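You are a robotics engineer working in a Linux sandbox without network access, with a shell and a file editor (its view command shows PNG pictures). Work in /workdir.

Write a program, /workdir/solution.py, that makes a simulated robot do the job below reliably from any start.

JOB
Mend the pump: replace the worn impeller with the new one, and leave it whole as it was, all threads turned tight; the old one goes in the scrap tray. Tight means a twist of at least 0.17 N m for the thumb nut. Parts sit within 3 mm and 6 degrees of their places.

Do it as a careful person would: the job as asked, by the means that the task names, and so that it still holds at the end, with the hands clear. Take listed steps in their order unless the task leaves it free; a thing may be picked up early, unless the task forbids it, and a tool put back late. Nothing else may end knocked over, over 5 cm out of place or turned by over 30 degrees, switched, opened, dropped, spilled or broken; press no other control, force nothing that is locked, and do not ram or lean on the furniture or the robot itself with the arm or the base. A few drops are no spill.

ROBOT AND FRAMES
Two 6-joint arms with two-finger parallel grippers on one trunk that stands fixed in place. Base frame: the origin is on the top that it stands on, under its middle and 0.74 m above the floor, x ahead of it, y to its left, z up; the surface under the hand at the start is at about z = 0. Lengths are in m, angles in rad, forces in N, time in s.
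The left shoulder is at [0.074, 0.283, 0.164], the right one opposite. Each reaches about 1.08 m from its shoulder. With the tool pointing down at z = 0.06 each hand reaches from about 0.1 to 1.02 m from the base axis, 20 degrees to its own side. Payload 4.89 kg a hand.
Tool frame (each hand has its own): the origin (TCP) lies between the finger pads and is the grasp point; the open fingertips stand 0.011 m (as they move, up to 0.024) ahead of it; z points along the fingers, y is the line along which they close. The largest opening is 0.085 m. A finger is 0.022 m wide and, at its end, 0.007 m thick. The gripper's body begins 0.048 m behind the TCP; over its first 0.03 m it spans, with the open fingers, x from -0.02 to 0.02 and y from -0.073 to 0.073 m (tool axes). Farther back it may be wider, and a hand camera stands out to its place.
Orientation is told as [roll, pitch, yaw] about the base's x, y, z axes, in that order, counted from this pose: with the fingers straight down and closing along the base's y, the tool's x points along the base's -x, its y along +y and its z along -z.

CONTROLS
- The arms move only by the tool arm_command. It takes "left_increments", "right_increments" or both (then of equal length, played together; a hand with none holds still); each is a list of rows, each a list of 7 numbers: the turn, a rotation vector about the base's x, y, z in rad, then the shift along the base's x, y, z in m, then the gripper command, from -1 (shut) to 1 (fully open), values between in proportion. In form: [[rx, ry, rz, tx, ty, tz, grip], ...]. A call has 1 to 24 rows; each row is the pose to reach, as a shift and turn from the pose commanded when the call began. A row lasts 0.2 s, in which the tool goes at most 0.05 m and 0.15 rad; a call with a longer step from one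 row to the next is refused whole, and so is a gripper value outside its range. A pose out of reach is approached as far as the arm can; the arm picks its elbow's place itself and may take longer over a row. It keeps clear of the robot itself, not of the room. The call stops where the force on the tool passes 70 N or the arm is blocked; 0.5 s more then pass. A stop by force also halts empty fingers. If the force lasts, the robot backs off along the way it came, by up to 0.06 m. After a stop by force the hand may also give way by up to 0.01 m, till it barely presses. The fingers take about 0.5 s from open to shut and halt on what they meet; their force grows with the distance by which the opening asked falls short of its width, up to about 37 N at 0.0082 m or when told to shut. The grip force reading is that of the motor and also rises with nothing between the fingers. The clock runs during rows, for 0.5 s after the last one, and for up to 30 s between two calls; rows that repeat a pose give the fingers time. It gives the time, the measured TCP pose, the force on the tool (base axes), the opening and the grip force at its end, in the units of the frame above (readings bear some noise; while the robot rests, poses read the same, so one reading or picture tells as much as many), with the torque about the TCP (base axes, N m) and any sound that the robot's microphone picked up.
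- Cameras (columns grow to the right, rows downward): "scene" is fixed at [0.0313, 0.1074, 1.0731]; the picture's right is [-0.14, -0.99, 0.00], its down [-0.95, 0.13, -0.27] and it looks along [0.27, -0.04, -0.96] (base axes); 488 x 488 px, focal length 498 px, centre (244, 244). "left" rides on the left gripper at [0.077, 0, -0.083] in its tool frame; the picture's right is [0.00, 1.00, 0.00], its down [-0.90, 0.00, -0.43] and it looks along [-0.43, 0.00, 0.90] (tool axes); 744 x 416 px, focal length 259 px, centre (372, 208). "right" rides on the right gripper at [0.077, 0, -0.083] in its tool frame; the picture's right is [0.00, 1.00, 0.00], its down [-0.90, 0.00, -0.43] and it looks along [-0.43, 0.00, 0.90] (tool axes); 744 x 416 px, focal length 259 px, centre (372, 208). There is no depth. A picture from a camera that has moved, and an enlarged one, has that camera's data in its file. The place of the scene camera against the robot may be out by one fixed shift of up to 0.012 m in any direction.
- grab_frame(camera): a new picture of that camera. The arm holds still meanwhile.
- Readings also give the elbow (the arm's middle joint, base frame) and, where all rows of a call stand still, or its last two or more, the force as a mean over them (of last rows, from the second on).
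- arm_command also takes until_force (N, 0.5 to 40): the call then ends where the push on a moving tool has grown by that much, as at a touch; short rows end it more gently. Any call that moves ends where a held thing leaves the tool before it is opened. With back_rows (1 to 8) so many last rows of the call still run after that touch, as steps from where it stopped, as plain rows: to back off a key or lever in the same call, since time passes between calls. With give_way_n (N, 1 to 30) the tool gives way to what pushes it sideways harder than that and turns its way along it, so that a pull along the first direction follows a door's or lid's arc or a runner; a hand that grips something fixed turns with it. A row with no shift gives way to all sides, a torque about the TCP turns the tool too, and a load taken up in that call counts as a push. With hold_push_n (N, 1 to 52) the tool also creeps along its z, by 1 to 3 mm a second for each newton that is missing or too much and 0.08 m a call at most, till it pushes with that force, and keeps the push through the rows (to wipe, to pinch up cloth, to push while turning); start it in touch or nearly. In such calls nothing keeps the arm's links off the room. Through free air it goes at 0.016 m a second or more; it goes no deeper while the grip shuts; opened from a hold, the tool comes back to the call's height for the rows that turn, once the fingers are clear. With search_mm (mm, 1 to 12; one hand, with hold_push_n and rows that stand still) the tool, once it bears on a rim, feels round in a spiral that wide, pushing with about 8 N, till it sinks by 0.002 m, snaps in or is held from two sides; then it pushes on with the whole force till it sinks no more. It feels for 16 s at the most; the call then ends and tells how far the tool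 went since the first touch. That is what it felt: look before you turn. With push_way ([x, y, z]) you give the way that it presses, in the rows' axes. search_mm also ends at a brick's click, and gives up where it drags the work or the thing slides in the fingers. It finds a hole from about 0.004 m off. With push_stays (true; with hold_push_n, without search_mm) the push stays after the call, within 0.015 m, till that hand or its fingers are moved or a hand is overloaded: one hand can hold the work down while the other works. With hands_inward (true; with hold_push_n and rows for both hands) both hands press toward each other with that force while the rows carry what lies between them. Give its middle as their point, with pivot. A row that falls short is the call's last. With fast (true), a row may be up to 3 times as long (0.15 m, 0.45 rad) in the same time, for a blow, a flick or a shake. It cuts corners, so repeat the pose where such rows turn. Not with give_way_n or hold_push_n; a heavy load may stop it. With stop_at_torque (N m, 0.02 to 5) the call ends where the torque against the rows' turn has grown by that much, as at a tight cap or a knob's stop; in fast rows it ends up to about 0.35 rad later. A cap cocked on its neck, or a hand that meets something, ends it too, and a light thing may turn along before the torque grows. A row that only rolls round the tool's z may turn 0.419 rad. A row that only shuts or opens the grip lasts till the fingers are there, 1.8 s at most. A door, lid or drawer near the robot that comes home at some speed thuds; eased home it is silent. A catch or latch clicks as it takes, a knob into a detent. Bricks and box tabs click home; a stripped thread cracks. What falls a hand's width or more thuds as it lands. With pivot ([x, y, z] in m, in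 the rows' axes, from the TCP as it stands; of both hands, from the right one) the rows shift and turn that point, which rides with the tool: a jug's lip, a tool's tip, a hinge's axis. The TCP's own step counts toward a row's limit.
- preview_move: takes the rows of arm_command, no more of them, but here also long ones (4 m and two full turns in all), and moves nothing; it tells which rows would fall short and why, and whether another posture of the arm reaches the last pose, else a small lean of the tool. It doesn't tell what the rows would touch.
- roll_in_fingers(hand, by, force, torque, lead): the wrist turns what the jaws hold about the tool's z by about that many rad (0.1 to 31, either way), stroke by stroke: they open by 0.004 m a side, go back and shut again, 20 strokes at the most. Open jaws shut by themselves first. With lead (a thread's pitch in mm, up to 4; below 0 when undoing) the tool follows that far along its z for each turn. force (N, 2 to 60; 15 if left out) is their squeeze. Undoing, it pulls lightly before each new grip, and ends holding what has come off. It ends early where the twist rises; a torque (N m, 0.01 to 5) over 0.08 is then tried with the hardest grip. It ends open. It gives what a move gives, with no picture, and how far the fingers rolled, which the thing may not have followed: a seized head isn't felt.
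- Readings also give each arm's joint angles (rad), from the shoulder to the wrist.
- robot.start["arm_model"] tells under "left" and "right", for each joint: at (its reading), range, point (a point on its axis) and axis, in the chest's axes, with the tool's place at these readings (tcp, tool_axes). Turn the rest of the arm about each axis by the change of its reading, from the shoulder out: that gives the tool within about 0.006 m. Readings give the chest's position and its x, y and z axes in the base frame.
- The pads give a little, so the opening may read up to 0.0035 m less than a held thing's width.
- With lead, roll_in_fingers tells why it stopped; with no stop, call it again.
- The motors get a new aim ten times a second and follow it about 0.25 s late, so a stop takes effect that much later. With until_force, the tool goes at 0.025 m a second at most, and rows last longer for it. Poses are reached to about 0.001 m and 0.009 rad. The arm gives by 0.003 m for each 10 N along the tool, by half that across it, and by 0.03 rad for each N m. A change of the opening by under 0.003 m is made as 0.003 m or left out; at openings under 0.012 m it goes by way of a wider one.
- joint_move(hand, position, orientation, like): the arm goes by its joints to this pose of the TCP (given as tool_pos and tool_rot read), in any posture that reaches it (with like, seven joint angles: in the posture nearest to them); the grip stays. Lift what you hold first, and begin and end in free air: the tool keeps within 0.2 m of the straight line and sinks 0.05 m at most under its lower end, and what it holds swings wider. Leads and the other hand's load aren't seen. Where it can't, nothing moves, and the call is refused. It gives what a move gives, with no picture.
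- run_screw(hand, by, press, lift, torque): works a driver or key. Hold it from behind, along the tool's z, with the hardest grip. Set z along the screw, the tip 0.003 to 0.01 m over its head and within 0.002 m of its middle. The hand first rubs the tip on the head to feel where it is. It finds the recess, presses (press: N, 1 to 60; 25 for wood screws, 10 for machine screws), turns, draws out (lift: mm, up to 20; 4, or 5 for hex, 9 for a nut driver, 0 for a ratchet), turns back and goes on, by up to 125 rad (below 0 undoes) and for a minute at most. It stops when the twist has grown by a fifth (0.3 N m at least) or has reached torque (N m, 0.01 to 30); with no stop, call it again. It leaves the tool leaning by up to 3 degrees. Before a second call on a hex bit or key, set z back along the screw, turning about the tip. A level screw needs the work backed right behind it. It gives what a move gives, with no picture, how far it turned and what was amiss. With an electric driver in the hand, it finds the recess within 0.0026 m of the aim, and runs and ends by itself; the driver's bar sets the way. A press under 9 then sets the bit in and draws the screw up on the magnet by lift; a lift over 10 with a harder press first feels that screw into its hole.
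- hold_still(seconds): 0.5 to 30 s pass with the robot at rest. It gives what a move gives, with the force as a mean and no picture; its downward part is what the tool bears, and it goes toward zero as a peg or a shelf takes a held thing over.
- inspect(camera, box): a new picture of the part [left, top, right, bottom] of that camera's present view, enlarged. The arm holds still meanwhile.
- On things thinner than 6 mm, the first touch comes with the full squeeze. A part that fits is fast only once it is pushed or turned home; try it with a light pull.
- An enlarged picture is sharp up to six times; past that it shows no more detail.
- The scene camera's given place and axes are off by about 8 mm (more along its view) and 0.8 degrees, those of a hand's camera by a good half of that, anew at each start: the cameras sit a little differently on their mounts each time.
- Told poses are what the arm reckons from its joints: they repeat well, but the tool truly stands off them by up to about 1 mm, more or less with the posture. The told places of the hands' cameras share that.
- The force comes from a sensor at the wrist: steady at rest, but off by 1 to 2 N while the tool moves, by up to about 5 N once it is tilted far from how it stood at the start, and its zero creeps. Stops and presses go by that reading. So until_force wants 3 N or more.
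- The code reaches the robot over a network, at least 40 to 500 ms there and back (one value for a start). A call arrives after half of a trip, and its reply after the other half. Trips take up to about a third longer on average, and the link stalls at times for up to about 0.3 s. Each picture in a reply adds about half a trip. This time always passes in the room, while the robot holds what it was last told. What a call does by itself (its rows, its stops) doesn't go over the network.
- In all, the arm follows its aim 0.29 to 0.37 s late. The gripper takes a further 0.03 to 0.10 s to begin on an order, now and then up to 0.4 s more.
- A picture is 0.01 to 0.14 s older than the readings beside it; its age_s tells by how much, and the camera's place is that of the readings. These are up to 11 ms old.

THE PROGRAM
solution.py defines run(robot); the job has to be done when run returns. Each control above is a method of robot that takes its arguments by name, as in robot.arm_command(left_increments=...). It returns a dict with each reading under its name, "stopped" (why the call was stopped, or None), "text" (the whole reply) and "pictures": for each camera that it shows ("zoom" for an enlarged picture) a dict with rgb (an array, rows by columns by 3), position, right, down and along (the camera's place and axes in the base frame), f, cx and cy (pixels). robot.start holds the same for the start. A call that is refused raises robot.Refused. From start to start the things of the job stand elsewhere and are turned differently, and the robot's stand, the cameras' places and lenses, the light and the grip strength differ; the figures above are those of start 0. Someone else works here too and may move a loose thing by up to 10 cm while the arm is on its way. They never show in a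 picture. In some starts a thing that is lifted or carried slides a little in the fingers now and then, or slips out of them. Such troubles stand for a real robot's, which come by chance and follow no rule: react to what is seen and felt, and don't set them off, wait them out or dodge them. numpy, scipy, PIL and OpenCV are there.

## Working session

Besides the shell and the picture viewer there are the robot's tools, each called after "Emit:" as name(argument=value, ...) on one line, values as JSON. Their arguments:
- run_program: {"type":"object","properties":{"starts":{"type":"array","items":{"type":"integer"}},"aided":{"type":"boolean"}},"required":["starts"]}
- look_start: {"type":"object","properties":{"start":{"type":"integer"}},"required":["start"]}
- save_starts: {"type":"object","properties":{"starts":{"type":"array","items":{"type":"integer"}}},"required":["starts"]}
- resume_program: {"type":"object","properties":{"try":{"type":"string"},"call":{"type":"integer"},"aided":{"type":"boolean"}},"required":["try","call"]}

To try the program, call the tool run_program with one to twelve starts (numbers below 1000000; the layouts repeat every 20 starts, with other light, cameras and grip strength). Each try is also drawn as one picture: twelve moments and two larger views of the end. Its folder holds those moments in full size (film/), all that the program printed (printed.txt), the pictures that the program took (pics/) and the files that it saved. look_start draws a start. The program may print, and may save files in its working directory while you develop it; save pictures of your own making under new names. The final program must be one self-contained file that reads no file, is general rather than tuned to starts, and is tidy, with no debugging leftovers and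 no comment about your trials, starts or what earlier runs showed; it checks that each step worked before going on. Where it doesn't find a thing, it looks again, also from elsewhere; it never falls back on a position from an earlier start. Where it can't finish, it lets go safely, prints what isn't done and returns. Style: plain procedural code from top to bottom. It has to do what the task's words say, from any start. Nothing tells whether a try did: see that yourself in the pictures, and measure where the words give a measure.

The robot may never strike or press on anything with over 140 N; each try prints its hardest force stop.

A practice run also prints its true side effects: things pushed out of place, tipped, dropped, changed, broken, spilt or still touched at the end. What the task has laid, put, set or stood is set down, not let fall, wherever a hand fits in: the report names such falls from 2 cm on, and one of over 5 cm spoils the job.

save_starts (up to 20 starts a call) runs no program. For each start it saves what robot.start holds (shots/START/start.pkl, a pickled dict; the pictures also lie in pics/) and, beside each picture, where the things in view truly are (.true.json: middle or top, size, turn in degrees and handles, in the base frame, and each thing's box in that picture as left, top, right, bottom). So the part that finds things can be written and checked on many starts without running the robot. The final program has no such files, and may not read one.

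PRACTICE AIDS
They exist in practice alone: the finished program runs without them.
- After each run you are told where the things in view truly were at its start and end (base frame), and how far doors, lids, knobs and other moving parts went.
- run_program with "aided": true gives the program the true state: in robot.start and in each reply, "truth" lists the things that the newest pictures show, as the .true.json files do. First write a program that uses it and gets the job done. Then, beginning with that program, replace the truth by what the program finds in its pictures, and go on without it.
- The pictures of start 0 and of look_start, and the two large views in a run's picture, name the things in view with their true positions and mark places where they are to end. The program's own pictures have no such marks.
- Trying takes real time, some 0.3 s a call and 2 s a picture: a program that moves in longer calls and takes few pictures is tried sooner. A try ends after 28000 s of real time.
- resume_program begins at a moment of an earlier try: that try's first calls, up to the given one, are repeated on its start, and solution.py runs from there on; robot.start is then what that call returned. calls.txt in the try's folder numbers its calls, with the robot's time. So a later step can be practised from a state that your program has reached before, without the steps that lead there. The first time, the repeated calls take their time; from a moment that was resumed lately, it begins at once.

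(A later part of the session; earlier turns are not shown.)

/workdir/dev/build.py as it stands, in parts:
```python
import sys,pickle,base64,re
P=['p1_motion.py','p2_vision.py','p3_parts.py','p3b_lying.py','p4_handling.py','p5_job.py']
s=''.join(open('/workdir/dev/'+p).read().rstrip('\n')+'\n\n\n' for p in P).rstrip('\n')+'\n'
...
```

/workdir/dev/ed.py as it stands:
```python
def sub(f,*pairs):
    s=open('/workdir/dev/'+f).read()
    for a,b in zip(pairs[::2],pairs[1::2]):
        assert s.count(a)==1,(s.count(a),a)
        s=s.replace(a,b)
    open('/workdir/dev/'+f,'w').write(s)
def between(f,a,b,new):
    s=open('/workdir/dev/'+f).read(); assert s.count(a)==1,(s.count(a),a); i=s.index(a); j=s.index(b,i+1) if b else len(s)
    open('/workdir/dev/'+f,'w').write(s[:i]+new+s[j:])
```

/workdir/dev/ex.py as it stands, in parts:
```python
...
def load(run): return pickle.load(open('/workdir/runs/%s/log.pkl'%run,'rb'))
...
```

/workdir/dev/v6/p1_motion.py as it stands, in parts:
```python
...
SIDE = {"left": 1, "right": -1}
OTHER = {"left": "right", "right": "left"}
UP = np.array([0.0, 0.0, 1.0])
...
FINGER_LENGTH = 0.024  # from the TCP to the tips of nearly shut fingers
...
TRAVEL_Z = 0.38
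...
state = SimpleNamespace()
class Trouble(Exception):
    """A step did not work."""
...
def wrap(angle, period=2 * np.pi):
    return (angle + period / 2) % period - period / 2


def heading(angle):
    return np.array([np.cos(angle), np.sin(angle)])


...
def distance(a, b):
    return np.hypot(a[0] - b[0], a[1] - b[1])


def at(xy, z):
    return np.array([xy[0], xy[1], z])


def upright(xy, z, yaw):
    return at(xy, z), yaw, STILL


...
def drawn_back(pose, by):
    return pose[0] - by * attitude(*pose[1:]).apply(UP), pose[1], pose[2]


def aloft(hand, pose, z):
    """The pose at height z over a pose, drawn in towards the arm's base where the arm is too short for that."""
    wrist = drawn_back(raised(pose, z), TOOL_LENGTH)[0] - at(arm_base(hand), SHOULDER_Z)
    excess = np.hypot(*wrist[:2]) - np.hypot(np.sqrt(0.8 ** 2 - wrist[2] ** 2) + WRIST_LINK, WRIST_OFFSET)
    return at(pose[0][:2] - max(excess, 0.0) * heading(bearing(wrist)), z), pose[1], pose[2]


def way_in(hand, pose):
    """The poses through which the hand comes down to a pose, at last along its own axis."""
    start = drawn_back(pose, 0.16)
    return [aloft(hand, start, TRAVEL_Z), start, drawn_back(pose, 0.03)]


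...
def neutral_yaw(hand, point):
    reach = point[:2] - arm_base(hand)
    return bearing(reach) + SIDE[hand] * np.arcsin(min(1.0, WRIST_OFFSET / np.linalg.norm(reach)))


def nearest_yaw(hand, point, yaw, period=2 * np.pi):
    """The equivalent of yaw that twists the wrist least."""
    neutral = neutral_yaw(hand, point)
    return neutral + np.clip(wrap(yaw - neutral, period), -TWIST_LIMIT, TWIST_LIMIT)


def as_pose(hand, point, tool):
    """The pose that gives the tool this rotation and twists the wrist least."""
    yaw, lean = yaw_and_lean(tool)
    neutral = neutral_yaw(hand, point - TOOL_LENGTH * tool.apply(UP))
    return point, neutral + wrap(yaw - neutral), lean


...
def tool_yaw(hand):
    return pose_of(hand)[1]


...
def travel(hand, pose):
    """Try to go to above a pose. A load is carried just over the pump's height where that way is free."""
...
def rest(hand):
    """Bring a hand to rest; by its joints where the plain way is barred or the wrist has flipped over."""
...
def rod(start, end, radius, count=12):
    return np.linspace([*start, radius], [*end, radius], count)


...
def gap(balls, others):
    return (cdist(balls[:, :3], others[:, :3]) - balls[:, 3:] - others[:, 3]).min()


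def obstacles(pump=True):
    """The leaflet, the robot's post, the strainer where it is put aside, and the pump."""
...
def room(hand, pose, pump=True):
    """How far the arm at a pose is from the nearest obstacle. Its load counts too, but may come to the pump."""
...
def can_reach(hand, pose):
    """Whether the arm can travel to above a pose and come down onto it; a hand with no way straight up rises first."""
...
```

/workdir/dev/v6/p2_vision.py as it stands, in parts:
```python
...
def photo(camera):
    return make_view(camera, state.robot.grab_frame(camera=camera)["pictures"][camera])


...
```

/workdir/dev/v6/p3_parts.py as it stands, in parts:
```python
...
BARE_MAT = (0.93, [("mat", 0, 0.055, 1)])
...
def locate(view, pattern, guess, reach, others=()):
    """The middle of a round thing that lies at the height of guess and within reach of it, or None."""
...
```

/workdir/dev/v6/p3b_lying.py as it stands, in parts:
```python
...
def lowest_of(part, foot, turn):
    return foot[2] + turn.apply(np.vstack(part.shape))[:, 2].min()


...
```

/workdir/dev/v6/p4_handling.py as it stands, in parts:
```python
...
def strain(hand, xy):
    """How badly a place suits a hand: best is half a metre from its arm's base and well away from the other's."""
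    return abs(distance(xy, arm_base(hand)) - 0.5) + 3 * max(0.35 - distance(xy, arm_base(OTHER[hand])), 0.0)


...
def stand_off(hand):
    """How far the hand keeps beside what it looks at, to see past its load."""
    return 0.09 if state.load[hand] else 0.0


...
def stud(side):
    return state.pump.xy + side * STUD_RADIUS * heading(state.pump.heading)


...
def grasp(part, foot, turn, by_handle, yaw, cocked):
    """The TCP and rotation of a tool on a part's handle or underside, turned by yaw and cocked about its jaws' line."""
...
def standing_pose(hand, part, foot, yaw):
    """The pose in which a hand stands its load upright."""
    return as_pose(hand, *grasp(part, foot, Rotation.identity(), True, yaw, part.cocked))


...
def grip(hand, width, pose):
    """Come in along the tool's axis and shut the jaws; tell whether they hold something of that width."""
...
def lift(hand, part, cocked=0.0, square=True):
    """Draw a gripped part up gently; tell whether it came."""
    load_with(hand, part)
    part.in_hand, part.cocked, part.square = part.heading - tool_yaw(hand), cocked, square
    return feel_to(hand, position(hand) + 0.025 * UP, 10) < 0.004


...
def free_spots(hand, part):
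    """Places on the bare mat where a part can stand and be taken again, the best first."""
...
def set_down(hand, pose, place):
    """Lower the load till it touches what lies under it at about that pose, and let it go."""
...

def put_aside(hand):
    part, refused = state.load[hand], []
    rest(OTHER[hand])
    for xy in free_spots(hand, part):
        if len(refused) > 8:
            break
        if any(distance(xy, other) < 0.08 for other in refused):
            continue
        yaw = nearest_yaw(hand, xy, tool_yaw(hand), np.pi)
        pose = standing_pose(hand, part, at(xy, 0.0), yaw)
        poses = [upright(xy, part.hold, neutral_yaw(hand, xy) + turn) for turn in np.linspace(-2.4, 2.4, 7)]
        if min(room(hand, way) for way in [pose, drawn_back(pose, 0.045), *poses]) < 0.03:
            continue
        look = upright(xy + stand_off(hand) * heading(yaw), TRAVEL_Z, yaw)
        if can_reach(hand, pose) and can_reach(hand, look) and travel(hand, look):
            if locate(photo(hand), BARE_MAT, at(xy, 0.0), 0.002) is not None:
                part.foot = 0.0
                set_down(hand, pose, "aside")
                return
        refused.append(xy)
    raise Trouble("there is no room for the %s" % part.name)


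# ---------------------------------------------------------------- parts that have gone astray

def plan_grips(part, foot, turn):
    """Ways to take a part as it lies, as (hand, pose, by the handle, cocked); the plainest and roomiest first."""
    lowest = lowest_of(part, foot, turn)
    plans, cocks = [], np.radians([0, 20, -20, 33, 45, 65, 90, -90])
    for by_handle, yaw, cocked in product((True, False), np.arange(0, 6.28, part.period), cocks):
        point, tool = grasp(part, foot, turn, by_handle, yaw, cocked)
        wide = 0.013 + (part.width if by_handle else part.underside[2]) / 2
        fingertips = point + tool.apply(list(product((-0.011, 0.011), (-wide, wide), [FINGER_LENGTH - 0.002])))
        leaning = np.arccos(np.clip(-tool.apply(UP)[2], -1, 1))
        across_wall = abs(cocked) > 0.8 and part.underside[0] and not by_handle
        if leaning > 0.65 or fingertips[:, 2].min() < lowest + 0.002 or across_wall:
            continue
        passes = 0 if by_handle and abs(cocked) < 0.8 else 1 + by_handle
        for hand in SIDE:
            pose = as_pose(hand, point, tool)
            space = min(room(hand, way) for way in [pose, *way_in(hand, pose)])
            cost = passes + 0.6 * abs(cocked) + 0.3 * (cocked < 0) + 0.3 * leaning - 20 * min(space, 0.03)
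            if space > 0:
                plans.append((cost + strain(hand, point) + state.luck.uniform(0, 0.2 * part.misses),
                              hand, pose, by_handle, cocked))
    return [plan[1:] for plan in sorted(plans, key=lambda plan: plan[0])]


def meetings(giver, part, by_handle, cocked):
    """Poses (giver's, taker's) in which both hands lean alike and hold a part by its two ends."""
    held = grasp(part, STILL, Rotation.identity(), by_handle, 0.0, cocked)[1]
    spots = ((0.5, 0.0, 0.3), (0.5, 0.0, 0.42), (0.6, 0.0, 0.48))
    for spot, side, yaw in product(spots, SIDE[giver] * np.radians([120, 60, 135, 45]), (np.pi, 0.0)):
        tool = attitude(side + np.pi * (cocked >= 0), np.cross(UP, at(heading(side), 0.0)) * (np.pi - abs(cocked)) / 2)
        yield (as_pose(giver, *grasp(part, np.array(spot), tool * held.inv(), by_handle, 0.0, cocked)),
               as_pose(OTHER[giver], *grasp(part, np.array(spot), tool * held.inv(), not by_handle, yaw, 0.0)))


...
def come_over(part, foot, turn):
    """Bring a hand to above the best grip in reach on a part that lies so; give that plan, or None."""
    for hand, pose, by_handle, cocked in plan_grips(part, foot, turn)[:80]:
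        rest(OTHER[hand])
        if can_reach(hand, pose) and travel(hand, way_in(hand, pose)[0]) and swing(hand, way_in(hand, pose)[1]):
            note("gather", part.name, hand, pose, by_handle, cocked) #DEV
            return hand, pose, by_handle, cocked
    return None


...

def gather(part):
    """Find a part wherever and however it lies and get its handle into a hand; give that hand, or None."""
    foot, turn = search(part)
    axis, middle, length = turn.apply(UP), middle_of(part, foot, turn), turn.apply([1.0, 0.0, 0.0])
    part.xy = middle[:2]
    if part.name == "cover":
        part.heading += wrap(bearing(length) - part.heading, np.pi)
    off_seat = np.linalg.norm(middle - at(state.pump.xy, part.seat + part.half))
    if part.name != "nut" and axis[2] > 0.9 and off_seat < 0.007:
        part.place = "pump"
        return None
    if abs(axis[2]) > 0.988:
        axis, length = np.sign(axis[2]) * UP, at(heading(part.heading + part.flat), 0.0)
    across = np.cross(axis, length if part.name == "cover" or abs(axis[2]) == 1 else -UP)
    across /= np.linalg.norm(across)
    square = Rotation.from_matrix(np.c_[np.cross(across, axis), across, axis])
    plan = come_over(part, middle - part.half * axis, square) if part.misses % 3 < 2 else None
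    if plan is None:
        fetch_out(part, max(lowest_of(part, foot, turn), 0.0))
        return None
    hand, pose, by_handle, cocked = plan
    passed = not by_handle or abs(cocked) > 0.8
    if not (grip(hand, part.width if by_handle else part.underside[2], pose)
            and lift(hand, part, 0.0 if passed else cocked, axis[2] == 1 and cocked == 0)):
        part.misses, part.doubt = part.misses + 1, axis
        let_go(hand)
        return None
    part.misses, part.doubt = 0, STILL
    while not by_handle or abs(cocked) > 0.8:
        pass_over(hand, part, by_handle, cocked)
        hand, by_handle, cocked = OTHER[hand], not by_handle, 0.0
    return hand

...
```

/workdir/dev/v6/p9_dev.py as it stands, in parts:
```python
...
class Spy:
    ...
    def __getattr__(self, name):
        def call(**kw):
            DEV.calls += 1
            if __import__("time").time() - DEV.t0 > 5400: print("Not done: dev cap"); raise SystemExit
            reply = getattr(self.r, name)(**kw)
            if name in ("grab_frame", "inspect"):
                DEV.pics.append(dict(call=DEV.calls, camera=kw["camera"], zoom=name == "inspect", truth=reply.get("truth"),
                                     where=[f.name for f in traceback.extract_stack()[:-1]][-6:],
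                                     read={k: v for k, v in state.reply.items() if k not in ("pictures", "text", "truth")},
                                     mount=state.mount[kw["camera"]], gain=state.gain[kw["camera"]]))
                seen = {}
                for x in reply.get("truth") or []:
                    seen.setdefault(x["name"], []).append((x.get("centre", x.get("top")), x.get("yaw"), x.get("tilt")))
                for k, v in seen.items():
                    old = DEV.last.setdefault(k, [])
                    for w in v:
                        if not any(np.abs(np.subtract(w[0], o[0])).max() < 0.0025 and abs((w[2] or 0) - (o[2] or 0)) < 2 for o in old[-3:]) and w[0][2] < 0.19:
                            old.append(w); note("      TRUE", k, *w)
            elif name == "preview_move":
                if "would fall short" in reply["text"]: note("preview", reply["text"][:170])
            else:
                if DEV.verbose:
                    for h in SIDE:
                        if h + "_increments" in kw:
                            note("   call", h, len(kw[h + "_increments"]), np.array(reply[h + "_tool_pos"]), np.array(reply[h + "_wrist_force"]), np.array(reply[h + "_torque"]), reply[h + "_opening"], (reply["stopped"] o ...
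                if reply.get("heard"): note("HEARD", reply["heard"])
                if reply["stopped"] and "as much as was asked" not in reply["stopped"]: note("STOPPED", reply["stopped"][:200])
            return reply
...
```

```bash
cd /workdir/dev; cat > e_ctx9.py <<'E'
from ed import *
f='p4_handling.py'
between(f,'def put_aside(hand):','# ---------------------------------------------------------------- parts that have gone astray','''def aside_poses(hand, part):
    """Spots on the mat with a pose for standing the load there; roomy ones first, and with the hand turned as it is."""
    yaw = tool_yaw(hand)
    for margin, turn in product((0.03, 0.012), (0.0, np.pi / 2)):
        tried = []
        for xy in free_spots(hand, part):
            if len(tried) > 8 or any(distance(xy, other) < 0.08 for other in tried):
                continue
            pose = standing_pose(hand, part, at(xy, 0.0), nearest_yaw(hand, xy, yaw + turn, np.pi))
            later = [upright(xy, part.hold, neutral_yaw(hand, xy) + twist) for twist in np.linspace(-2.4, 2.4, 7)]
            if all(room(hand, way) > margin for way in [pose, drawn_back(pose, 0.045), *later]):
                tried.append(xy)
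                yield xy, pose


def put_aside(hand):
    """Stand the load on a spot that is seen to be bare."""
    part = state.load[hand]
    rest(OTHER[hand])
    for xy, pose in aside_poses(hand, part):
        look = aloft(hand, upright(xy + stand_off(hand) * heading(pose[1]), 0.0, pose[1]), TRAVEL_Z)
        if can_reach(hand, pose) and can_reach(hand, look) and travel(hand, look):
            if locate(photo(hand), BARE_MAT, at(xy, 0.0), 0.002) is not None:
                part.foot = 0.0
                set_down(hand, pose, "aside")
                return
    raise Trouble("there is no room for the %s" % part.name)


''')
between(f,'def plan_grips(','def meetings(','''def plan_grips(part, foot, turn):
    """Ways to take a part as it lies, as (hand, pose, by the handle, cocked); the plainest and roomiest first."""
    lowest, beside = lowest_of(part, foot, turn), obstacles(pump=False)
    plans, cocks = [], np.radians([0, 20, -20, 33, -33, 45, 65, 90, -90])
    for by_handle, yaw, cocked in product((True, False), np.arange(12) * np.pi / 6, cocks):
        point, tool = grasp(part, foot, turn, by_handle, yaw, cocked)
        wide = 0.013 + (part.width if by_handle else part.underside[2]) / 2
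        fingertips = point + tool.apply(list(product((-0.011, 0.011), (-wide, wide), [FINGER_LENGTH - 0.002])))
        fingers = np.vstack([rod(tip, tip - 0.05 * tool.apply(UP), 0.003, 4) for tip in fingertips])
        leaning = np.arccos(np.clip(-tool.apply(UP)[2], -1, 1))
        passes = 0 if by_handle and abs(cocked) < 0.8 else 1 + by_handle
        across_wall = abs(cocked) > 0.8 and part.underside[0] and not by_handle
        askew = abs(wrap(yaw, part.period)) > 0.1
        if leaning > 0.65 or fingertips[:, 2].min() < lowest + 0.002 or across_wall or (askew and passes):
            continue
        for hand in SIDE:
            pose = as_pose(hand, point, tool)
            space = min(gap(fingers, beside), *(room(hand, way) for way in [pose, *way_in(hand, pose)]))
            cost = passes + 0.6 * abs(cocked) + 0.3 * (cocked < 0) + 0.3 * (leaning + askew) - 20 * min(space, 0.03)
            if space > 0:
                plans.append((cost + strain(hand, point) + state.luck.uniform(0, 0.2 * part.misses),
                              hand, pose, by_handle, cocked))
    return [plan[1:] for plan in sorted(plans, key=lambda plan: plan[0])]


''')
sub(f,'plan_grips(part, foot, turn)[:80]','plan_grips(part, foot, turn)[:150]',
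'''def gather(part):
''','''def on_its_seat(part, middle):
    """Whether an upright part is where it belongs on the pump; a nut may be anywhere along its stud."""
    if part.name == "nut":
        return distance(middle, stud(part.side)) < 0.005 and -0.004 < middle[2] - part.half - part.seat < 0.012
    return np.linalg.norm(middle - at(state.pump.xy, part.seat + part.half)) < 0.007


def gather(part):
''',
'''    off_seat = np.linalg.norm(middle - at(state.pump.xy, part.seat + part.half))
    if part.name != "nut" and axis[2] > 0.9 and off_seat < 0.007:
        part.place = "pump"
''','''    if axis[2] > 0.9 and on_its_seat(part, middle):
        part.place, part.foot = "pump", foot[2]
''',
'''    if not (grip(hand, part.width if by_handle else part.underside[2], pose)
            and lift(hand, part, 0.0 if passed else cocked, axis[2] == 1 and cocked == 0)):
''','''    plain = axis[2] == 1 and cocked == 0 and abs(wrap(pose[1] - part.heading - part.flat, part.period)) < 0.1
    if not (grip(hand, part.width if by_handle else part.underside[2], pose)
            and lift(hand, part, 0.0 if passed else cocked, plain)):
''')
E
python3 e_ctx9.py; python3 build.py; OMP_NUM_THREADS=1 python3 t43.py | sed 's/np.float64//g'
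```

```text
2001 lines
034_start120 nut r 0.069 t 0.6 7 [('l', -90, True, -33, (0.023)), ('l', -59, True, -33, (0.013)), ('r', -90, True, -20, (0.002)), ('l', -90, True, -20, (0.002))] | fetch 7 [('l', -90, True, -33, (0.024)), ('l', -59, True, -33, (0.014)), ('r', -90, True, -20, (0.003)), ('l', -90, True, -20, (0.003))]
034_start124 nut r 0.070 t 0.6 9 [('l', -59, True, -33, (0.016)), ('l', -90, True, -20, (0.003)), ('l', -59, True, -20, (0.001)), ('r', -90, True, -20, (0.003))] | fetch 9 [('l', -59, True, -33, (0.017)), ('l', -90, True, -20, (0.003)), ('l', -59, True, -20, (0.002)), ('r', -90, True, -20, (0.003))]
034_start129 nut r 0.063 t 0.1 0 [] | fetch 1 [('r', 119, True, -33, (0.003))]
034_start131 cover r 0.126 t 0.6 39 [('r', 111, True, 0, (0.01)), ('r', -69, True, 0, (0.007)), ('r', 21, True, 0, (0.021)), ('r', 50, True, 0, (0.021))] | fetch 41 [('r', 111, True, 0, (0.011)), ('r', -69, True, 0, (0.007)), ('r', 20, True, 0, (0.021)), ('r', 50, True, 0, (0.021))]
034_start133 cover r 0.207 t 0.1 0 [] | fetch 31 [('r', 46, True, 0, (0.005)), ('r', -44, True, 0, (0.007)), ('l', 46, True, 0, (0.005)), ('r', 106, True, 20, (0.006))]
034_start133 cover r 0.086 t 0.6 14 [('l', 52, True, -33, (0.033)), ('l', 82, True, -33, (0.037)), ('l', 82, True, -20, (0.019)), ('l', 52, True, -20, (0.018))] | fetch 16 [('l', 52, True, -33, (0.033)), ('l', 82, True, -33, (0.037)), ('l', 82, True, -20, (0.019)), ('l', 52, True, -20, (0.018))]
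034_start137 cover r 0.091 t 0.6 18 [('r', 235, True, -20, (0.025)), ('r', -95, True, -20, (0.022)), ('r', -65, True, -33, (0.018)), ('l', -125, True, -20, (0.025))] | fetch 18 [('r', 235, True, -20, (0.025)), ('r', -95, True, -20, (0.022)), ('l', -124, True, -20, (0.025)), ('r', -65, True, -33, (0.018))]
034_start123 nut r 0.074 t 0.6 7 [('r', 89, False, -33, (0.029)), ('r', 89, False, -20, (0.007)), ('r', 59, False, -33, (0.016)), ('r', 119, False, -33, (0.015))] | fetch 7 [('r', 89, True, -33, (0.029)), ('r', 89, True, -20, (0.008)), ('r', 59, True, -33, (0.017)), ('r', 119, True, -33, (0.016))]
```

```bash
cd /workdir/dev; sed -i 's/DEV.t0 > 5400/DEV.t0 > 7200/' p9_dev.py; python3 build.py final; awk 'length>120' ../solution.py | head; python3 build.py extra=x7.py
```

```text
1863 lines
2028 lines
```

Emit:
run_program(starts=[120,123,124,129,131,133,135,137,121,125,126,130], aided=true)

```text
start 120: the program ran to its end; ended at 2271 s after 1615 calls; force stops 0; side effects: none; picture: runs/035_start120/film.png
truly, at the start (base frame, m): roof cooler pump middle [0.213, 0.062, 0.083], turned -113.0 degrees; new impeller middle [0.296, 0.264, 0.021], turned -8.0 degrees; pump cover middle [0.207, 0.064, 0.159], turned -113.0 degrees; thumb nut middle [0.221, 0.098, 0.167], turned -113.0 degrees; thumb nut middle [0.194, 0.031, 0.167], turned -113.0 degrees; pump strainer middle [0.207, 0.064, 0.167], turned -113.0 degrees; scrap top [0.257, -0.187, 0.004], turned -104.0 degrees; pump leaflet middle [0.577, 0.187, 0.133], turned -91.0 degrees
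truly, at the end (base frame, m): roof cooler pump middle [0.215, 0.061, 0.083], turned -116.0 degrees; new impeller middle [0.209, 0.064, 0.149], turned 142.0 degrees; pump cover middle [0.209, 0.065, 0.159], turned -116.0 degrees; thumb nut middle [0.225, 0.096, 0.167], turned 21.0 degrees; thumb nut middle [0.193, 0.032, 0.167], turned 92.0 degrees; pump strainer middle [0.209, 0.064, 0.167], turned -116.0 degrees; worn impeller middle [0.255, -0.182, 0.016], turned 4.0 degrees; scrap top [0.257, -0.187, 0.004], turned -104.0 degrees
Trouble plan: ['undo the first nut', 'put the cover', 'put the worn']
Trouble: the nut slipped out of the fingers.
Trouble: the worn impeller slipped out of the fingers.
Trouble: the cover slipped out of the fingers.
The pump is mended.
END 1615 2271.1 2942

start 123: the program ran to its end; ended at 2638 s after 1546 calls; force stops 0; side effects: none; picture: runs/035_start123/film.png
truly, at the start (base frame, m): roof cooler pump middle [0.578, -0.114, 0.083], turned 170.0 degrees; new impeller middle [0.567, -0.377, 0.021], turned -67.0 degrees; pump cover middle [0.579, -0.107, 0.159], turned 170.0 degrees; thumb nut middle [0.614, -0.113, 0.167], turned 170.0 degrees; thumb nut middle [0.543, -0.101, 0.167], turned 170.0 degrees; pump strainer middle [0.579, -0.107, 0.167], turned 170.0 degrees; scrap top [0.513, 0.175, 0.004], turned 110.0 degrees; pump leaflet middle [0.305, -0.125, 0.133], turned 93.0 degrees; spares board middle [0.572, -0.404, 0.01], turned 109.0 degrees; scrap tray middle [0.513, 0.175, 0.011], turned 110.0 degrees; teapot crown middle [0.75, 0.19, 0.018], turned 96.0 degrees
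truly, at the end (base frame, m): roof cooler pump middle [0.578, -0.114, 0.083], turned 171.0 degrees; new impeller middle [0.579, -0.108, 0.149], turned -168.0 degrees; pump cover middle [0.579, -0.107, 0.159], turned 170.0 degrees; thumb nut middle [0.615, -0.113, 0.167], turned 97.0 degrees; thumb nut middle [0.544, -0.102, 0.167], turned -38.0 degrees; pump strainer middle [0.579, -0.107, 0.167], turned 171.0 degrees; worn impeller middle [0.513, 0.171, 0.016], turned 92.0 degrees; scrap top [0.513, 0.175, 0.004], turned 110.0 degrees
Trouble plan: ['tighten the first', 'undo the first nut', 'put the cover']
Trouble: the nut slipped out of the fingers.
Trouble: the cover slipped out of the fingers.
Trouble: the nut slipped out of the fingers.
Trouble: stopped in row 3 (right hand): the arm was blocked; the commanded pose is now the measured one.
The pump is mended.
END 1546 2637.9 3219

start 124: the program ran to its end; ended at 3482 s after 2255 calls; force stops 0; side effects: none; picture: runs/035_start124/film.png
truly, at the start (base frame, m): roof cooler pump middle [0.204, 0.083, 0.083], turned -88.0 degrees; new impeller middle [0.276, 0.347, 0.021], turned 109.0 degrees; pump cover middle [0.197, 0.083, 0.159], turned -88.0 degrees; thumb nut middle [0.196, 0.119, 0.167], turned -88.0 degrees; thumb nut middle [0.198, 0.047, 0.167], turned -88.0 degrees; pump strainer middle [0.197, 0.083, 0.167], turned -88.0 degrees; scrap top [0.31, -0.196, 0.004], turned -94.0 degrees; pump leaflet middle [0.564, 0.049, 0.133], turned -89.0 degrees; scrap tray middle [0.31, -0.196, 0.011], turned -94.0 degrees
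truly, at the end (base frame, m): roof cooler pump middle [0.204, 0.083, 0.083], turned -89.0 degrees; new impeller middle [0.197, 0.083, 0.149], turned 59.0 degrees; pump cover middle [0.198, 0.083, 0.159], turned -89.0 degrees; thumb nut middle [0.175, 0.156, 0.013], turned -73.0 degrees; thumb nut middle [0.121, -0.121, 0.013], turned -75.0 degrees; pump strainer middle [0.54, 0.42, 0.036], turned -88.0 degrees; worn impeller middle [0.307, -0.19, 0.016], turned -60.0 degrees; scrap top [0.31, -0.196, 0.004], turned -94.0 degrees
Trouble plan: ['fit the new', 'undo the first nut', 'tighten the second']
Trouble: the nut slipped out of the fingers.
Trouble: the nut slipped out of the fingers.
Trouble: the new impeller slipped out of the fingers.
Trouble: the nut slipped out of the fingers.
Trouble: the nut could not be taken.
Trouble: the nut could not be taken.
Trouble: the nut could not be taken.
Trouble: the nut could not be taken.
Not done: tighten the second nut; tighten the first nut; snap the strainer on; clear the

start 129: the program ran to its end; ended at 2071 s after 1590 calls; force stops 0; side effects: none; picture: runs/035_start129/film.png
truly, at the start (base frame, m): roof cooler pump middle [0.654, -0.066, 0.083], turned 140.0 degrees; new impeller middle [0.633, -0.328, 0.021], turned -134.0 degrees; pump cover middle [0.658, -0.061, 0.159], turned 140.0 degrees; thumb nut middle [0.686, -0.085, 0.167], turned 140.0 degrees; thumb nut middle [0.631, -0.038, 0.167], turned 140.0 degrees; pump strainer middle [0.658, -0.061, 0.167], turned 140.0 degrees; scrap top [0.505, 0.17, 0.004], turned 56.0 degrees; scrap tray middle [0.505, 0.17, 0.011], turned 56.0 degrees; teapot crown middle [0.75, 0.19, 0.018], turned 95.0 degrees; spares board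 middle [0.548, -0.388, 0.01], turned 85.0 degrees; pump leaflet middle [0.284, -0.028, 0.133], turned 90.0 degrees
truly, at the end (base frame, m): roof cooler pump middle [0.654, -0.067, 0.083], turned 139.0 degrees; new impeller middle [0.659, -0.062, 0.149], turned 99.0 degrees; pump cover middle [0.659, -0.062, 0.159], turned 139.0 degrees; thumb nut middle [0.686, -0.086, 0.167], turned 124.0 degrees; thumb nut middle [0.631, -0.039, 0.167], turned -159.0 degrees; pump strainer middle [0.659, -0.062, 0.167], turned 139.0 degrees; worn impeller middle [0.505, 0.176, 0.016], turned -90.0 degrees; scrap top [0.505, 0.17, 0.004], turned 56.0 degrees
Trouble plan: ['lift off the cover', 'fit the new', 'undo the second']
Trouble: the nut slipped out of the fingers.
Trouble: the cover slipped out of the fingers.
Trouble: the left hand fell short of [0.53  0.052 0.3  ].
Trouble: the new impeller slipped out of the fingers.
The pump is mended.
END 1590 2070.6 2700

start 131: the program ran to its end; ended at 1891 s after 1476 calls; force stops 0; side effects: none; picture: runs/035_start131/film.png
truly, at the start (base frame, m): roof cooler pump middle [0.18, -0.088, 0.083], turned 83.0 degrees; new impeller middle [-0.104, -0.227, 0.021], turned -150.0 degrees; pump cover middle [0.186, -0.089, 0.159], turned 83.0 degrees; thumb nut middle [0.182, -0.124, 0.167], turned 83.0 degrees; thumb nut middle [0.191, -0.053, 0.167], turned 83.0 degrees; pump strainer middle [0.186, -0.089, 0.167], turned 83.0 degrees; scrap top [0.156, 0.165, 0.004], turned 33.0 degrees; teapot crown middle [0.382, 0.028, 0.018], turned 51.0 degrees
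truly, at the end (base frame, m): roof cooler pump middle [0.179, -0.089, 0.083], turned 85.0 degrees; new impeller middle [0.186, -0.09, 0.149], turned 63.0 degrees; pump cover middle [0.185, -0.09, 0.159], turned 85.0 degrees; thumb nut middle [0.182, -0.126, 0.167], turned 87.0 degrees; thumb nut middle [0.189, -0.054, 0.167], turned -58.0 degrees; pump strainer middle [0.185, -0.09, 0.167], turned 85.0 degrees; worn impeller middle [0.158, 0.166, 0.016], turned 62.0 degrees; scrap top [0.156, 0.165, 0.004], turned 33.0 degrees
Trouble plan: ['put the cover', 'fit the new', 'lift off the cover']
Trouble: the cover slipped out of the fingers.
Trouble: the new impeller slipped out of the fingers.
Trouble: the cover slipped out of the fingers.
The pump is mended.
END 1476 1890.7 2588

start 133: the program ran to its end; ended at 3242 s after 1990 calls; force stops 0; side effects: none; picture: runs/035_start133/film.png
truly, at the start (base frame, m): roof cooler pump middle [0.257, 0.005, 0.083], turned -138.0 degrees; new impeller middle [0.306, 0.23, 0.021], turned 106.0 degrees; pump cover middle [0.253, 0.01, 0.159], turned -138.0 degrees; thumb nut middle [0.28, 0.033, 0.167], turned -138.0 degrees; pump strainer middle [0.253, 0.01, 0.167], turned -138.0 degrees; scrap top [0.392, -0.185, 0.004], turned -76.0 degrees; pump leaflet middle [0.575, 0.151, 0.133], turned -90.0 degrees; spares board middle [0.292, 0.288, 0.01], turned -107.0 degrees; scrap tray middle [0.392, -0.185, 0.011], turned -76.0 degrees
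truly, at the end (base frame, m): roof cooler pump middle [0.252, -0.004, 0.083], turned -146.0 degrees; pump cover middle [0.248, 0.001, 0.159], turned -145.0 degrees; thumb nut middle [0.374, -0.096, 0.011], turned 108.0 degrees; thumb nut middle [0.46, -0.36, 0.013], turned -114.0 degrees; pump strainer middle [0.481, 0.48, 0.036], turned -138.0 degrees; worn impeller middle [0.389, -0.181, 0.016], turned -167.0 degrees; scrap top [0.392, -0.185, 0.004], turned -76.0 degrees
Trouble plan: ['put the worn', 'tighten the first', 'tighten the second']
Trouble: the worn impeller slipped out of the fingers.
Trouble: the nut slipped out of the fingers.
Trouble: the nut slipped out of the fingers.
Trouble: the nut was not found.
Trouble: the nut was not found.
Trouble: the nut was not found.
Not done: tighten the second nut; tighten the first nut; snap the strainer on; clear the hands.
END 1990 3242.4 3673

start 135: the program ran to its end; ended at 1852 s after 1197 calls; force stops 0; side effects: none; picture: runs/035_start135/film.png
truly, at the start (base frame, m): roof cooler pump middle [0.177, 0.059, 0.083], turned -45.0 degrees; new impeller middle [0.21, 0.294, 0.021], turned -46.0 degrees; pump cover middle [0.173, 0.054, 0.159], turned -45.0 degrees; thumb nut middle [0.147, 0.08, 0.167], turned -45.0 degrees; thumb nut middle [0.198, 0.029, 0.167], turned -45.0 degrees; pump strainer middle [0.173, 0.054, 0.167], turned -45.0 degrees; scrap top [0.312, -0.224, 0.004], turned -119.0 degrees; pump leaflet middle [0.565, 0.079, 0.133], turned -90.0 degrees; spares board middle [0.304, 0.394, 0.01], turned -93.0 degrees
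truly, at the end (base frame, m): roof cooler pump middle [0.176, 0.059, 0.083], turned -43.0 degrees; new impeller middle [0.171, 0.054, 0.149], turned 61.0 degrees; pump cover middle [0.52, 0.46, 0.009], turned -61.0 degrees; thumb nut middle [0.079, -0.14, 0.013], turned -37.0 degrees; thumb nut middle [0.36, 0.16, 0.013], turned -21.0 degrees; pump strainer middle [0.385, -0.041, 0.036], turned -45.0 degrees; worn impeller middle [0.312, -0.22, 0.016], turned -90.0 degrees; scrap top [0.312, -0.224, 0.004], turned -119.0 degrees
Trouble plan: ['tighten the second', 'put the cover', 'lift off the cover']
Trouble: the cover slipped out of the fingers.
Trouble: the left hand fell short of [0.53  0.052 0.42 ].
Trouble: the cover slipped out of the fingers.
Trouble: the right hand fell short of [ 0.53  -0.052  0.42 ].
Trouble: the cover could not be brought to its place.
Trouble: the right hand fell short of [ 0.53  -0.052  0.42 ].
Trouble: the right hand fell short of [ 0.53  -0.052  0.42 ].
Not done: put the cover back; ti

start 137: the program ran to its end; ended at 2437 s after 1708 calls; force stops 0; side effects: none; picture: runs/035_start137/film.png
truly, at the start (base frame, m): roof cooler pump middle [0.187, 0.037, 0.083], turned -66.0 degrees; new impeller middle [0.173, 0.269, 0.021], turned -158.0 degrees; pump cover middle [0.182, 0.035, 0.159], turned -66.0 degrees; thumb nut middle [0.167, 0.068, 0.167], turned -66.0 degrees; thumb nut middle [0.196, 0.002, 0.167], turned -66.0 degrees; pump strainer middle [0.182, 0.035, 0.167], turned -66.0 degrees; scrap top [0.264, -0.194, 0.004], turned -109.0 degrees; pump leaflet middle [0.573, 0.023, 0.133], turned -93.0 degrees
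truly, at the end (base frame, m): roof cooler pump middle [0.187, 0.039, 0.083], turned -64.0 degrees; new impeller middle [0.173, 0.269, 0.021], turned -158.0 degrees; pump cover middle [0.182, 0.036, 0.159], turned -64.0 degrees; thumb nut middle [0.145, 0.093, 0.013], turned -62.0 degrees; thumb nut middle [0.361, -0.32, 0.013], turned 118.0 degrees; pump strainer middle [0.381, -0.06, 0.036], turned -67.0 degrees; worn impeller middle [0.182, 0.036, 0.149], turned -64.0 degrees; scrap top [0.264, -0.194, 0.004], turned -109.0 degrees
Trouble plan: ['undo the second', 'fit the new', 'undo the first nut']
Trouble: the nut slipped out of the fingers.
Trouble: the nut slipped out of the fingers.
Trouble: the nut could not be taken.
Trouble: the nut could not be taken.
Trouble: the nut could not be taken.
Trouble: the nut could not be taken.
Not done: undo the second nut; lift off the cover; put the worn impeller in the scrap tray; fit the new impeller; put the cover back; tighten the second nut; tighten the first nut; snap the s

start 121: the program ran to its end; ended at 3580 s after 2199 calls; force stops 0; side effects: none; picture: runs/035_start121/film.png
truly, at the start (base frame, m): roof cooler pump middle [0.22, -0.002, 0.083], turned -98.0 degrees; new impeller middle [0.177, 0.205, 0.017], turned -149.0 degrees; pump cover middle [0.214, -0.001, 0.159], turned -98.0 degrees; thumb nut middle [0.209, -0.036, 0.167], turned -98.0 degrees; pump strainer middle [0.214, -0.001, 0.167], turned -98.0 degrees; scrap top [0.334, -0.204, 0.004], turned -121.0 degrees; pump leaflet middle [0.559, 0.003, 0.133], turned -84.0 degrees; scrap tray middle [0.334, -0.204, 0.011], turned -121.0 degrees
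truly, at the end (base frame, m): roof cooler pump middle [0.22, 0.0, 0.083], turned -99.0 degrees; new impeller middle [0.214, 0.002, 0.149], turned 75.0 degrees; pump cover middle [0.214, 0.001, 0.159], turned -98.0 degrees; thumb nut middle [0.219, 0.037, 0.167], turned -155.0 degrees; thumb nut middle [0.208, -0.034, 0.167], turned 5.0 degrees; pump strainer middle [0.214, 0.001, 0.167], turned 81.0 degrees; worn impeller middle [0.343, -0.228, 0.016], turned -95.0 degrees; scrap top [0.334, -0.204, 0.004], turned -121.0 degrees
Trouble plan: ['put the worn', 'put the cover', 'tighten the second']
Trouble: the nut slipped out of the fingers.
Trouble: the worn impeller slipped out of the fingers.
Trouble: the cover slipped out of the fingers.
Trouble: the nut slipped out of the fingers.
Trouble: the nut slipped out of the fingers.
Trouble: the right hand fell short of [ 0.535 -0.061  0.42 ].
Trouble: the strainer slipped out of the fingers.
Trouble: the strainer slipped out of the fingers.
The pump is mended.
END 2199 35

start 125: the program ran to its end; ended at 1935 s after 1544 calls; force stops 0; side effects: none; picture: runs/035_start125/film.png
truly, at the start (base frame, m): roof cooler pump middle [0.34, 0.043, 0.083], turned -67.0 degrees; new impeller middle [0.328, 0.219, 0.021], turned 6.0 degrees; pump cover middle [0.334, 0.041, 0.159], turned -67.0 degrees; thumb nut middle [0.32, 0.074, 0.167], turned -67.0 degrees; thumb nut middle [0.348, 0.008, 0.167], turned -67.0 degrees; pump strainer middle [0.334, 0.041, 0.167], turned -67.0 degrees; scrap top [0.306, -0.23, 0.004], turned -108.0 degrees; pump leaflet middle [0.555, 0.109, 0.133], turned -83.0 degrees; scrap tray middle [0.306, -0.23, 0.011], turned -108.0 degrees; spares board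 middle [0.292, 0.344, 0.01], turned -83.0 degrees
truly, at the end (base frame, m): roof cooler pump middle [0.339, 0.043, 0.083], turned -66.0 degrees; new impeller middle [0.334, 0.04, 0.149], turned -149.0 degrees; pump cover middle [0.334, 0.04, 0.159], turned -65.0 degrees; thumb nut middle [0.318, 0.073, 0.167], turned -26.0 degrees; thumb nut middle [0.348, 0.007, 0.167], turned -25.0 degrees; pump strainer middle [0.333, 0.04, 0.167], turned -66.0 degrees; worn impeller middle [0.306, -0.221, 0.016], turned -66.0 degrees; scrap top [0.306, -0.23, 0.004], turned -108.0 degrees
Trouble plan: ['put the worn', 'undo the second', 'tighten the second']
Trouble: the nut slipped out of the fingers.
Trouble: the worn impeller slipped out of the fingers.
Trouble: the worn impeller could not be brought to its place.
Trouble: the nut slipped out of the fingers.
The pump is mended.
END 1544 1934.7 2593

start 126: the program ran to its end; ended at 2318 s after 1520 calls; force stops 0; side effects: none; picture: runs/035_start126/film.png
truly, at the start (base frame, m): roof cooler pump middle [0.336, 0.056, 0.083], turned -132.0 degrees; new impeller middle [0.335, 0.263, 0.021], turned -171.0 degrees; pump cover middle [0.331, 0.06, 0.159], turned -132.0 degrees; thumb nut middle [0.355, 0.087, 0.167], turned -132.0 degrees; pump strainer middle [0.331, 0.06, 0.167], turned -132.0 degrees; pump leaflet middle [0.557, 0.082, 0.133], turned -90.0 degrees; scrap tray middle [0.279, -0.224, 0.011], turned -103.0 degrees
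truly, at the end (base frame, m): roof cooler pump middle [0.337, 0.057, 0.083], turned -131.0 degrees; new impeller middle [0.335, 0.263, 0.021], turned -171.0 degrees; pump cover middle [0.421, 0.081, 0.009], turned -114.0 degrees; thumb nut middle [0.4, -0.239, 0.013], turned -126.0 degrees; thumb nut middle [0.18, -0.08, 0.013], turned -80.0 degrees; pump strainer middle [0.481, 0.42, 0.036], turned -132.0 degrees; worn impeller middle [0.332, 0.061, 0.149], turned -131.0 degrees
Trouble plan: ['lift off the cover', 'undo the second', 'tighten the first']
Trouble: the nut slipped out of the fingers.
Trouble: the cover slipped out of the fingers.
Trouble: the cover could not be taken.
Trouble: the cover could not be taken.
Trouble: the cover could not be taken.
Trouble: the cover could not be taken.
Not done: lift off the cover; put the worn impeller in the scrap tray; fit the new impeller; put the cover back; tighten the second nut; tighten the first nut; snap the strain

start 130: the program ran to its end; ended at 2740 s after 1848 calls; force stops 0; side effects: none; picture: runs/035_start130/film.png
truly, at the start (base frame, m): roof cooler pump middle [0.202, 0.043, 0.083], turned -154.0 degrees; new impeller middle [0.184, 0.305, 0.021], turned -68.0 degrees; pump cover middle [0.199, 0.048, 0.159], turned -154.0 degrees; thumb nut middle [0.232, 0.064, 0.167], turned -154.0 degrees; thumb nut middle [0.167, 0.033, 0.167], turned -154.0 degrees; pump strainer middle [0.199, 0.048, 0.167], turned -154.0 degrees; scrap top [0.298, -0.201, 0.004], turned -119.0 degrees; pump leaflet middle [0.559, 0.104, 0.133], turned -87.0 degrees; scrap tray middle [0.298, -0.201, 0.011], turned -119.0 degrees
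truly, at the end (base frame, m): roof cooler pump middle [0.202, 0.043, 0.083], turned -156.0 degrees; new impeller middle [0.199, 0.049, 0.149], turned 42.0 degrees; pump cover middle [0.2, 0.049, 0.159], turned -156.0 degrees; thumb nut middle [0.232, 0.063, 0.167], turned -147.0 degrees; thumb nut middle [0.166, 0.034, 0.167], turned 179.0 degrees; pump strainer middle [0.199, 0.048, 0.167], turned -156.0 degrees; worn impeller middle [0.298, -0.196, 0.016], turned -50.0 degrees; scrap top [0.298, -0.201, 0.004], turned -119.0 degrees
Trouble plan: ['tighten the second', 'tighten the first', 'put the worn']
Trouble: the worn impeller slipped out of the fingers.
Trouble: the worn impeller could not be brought to its place.
Trouble: the worn impeller slipped out of the fingers.
Trouble: the new impeller slipped out of the fingers.
Trouble: the nut slipped out of the fingers.
Trouble: the nut slipped out of the fingers.
Trouble: the nut slipped out of the fingers.
The pump is mended.
END 1848 2739.4 3399
```

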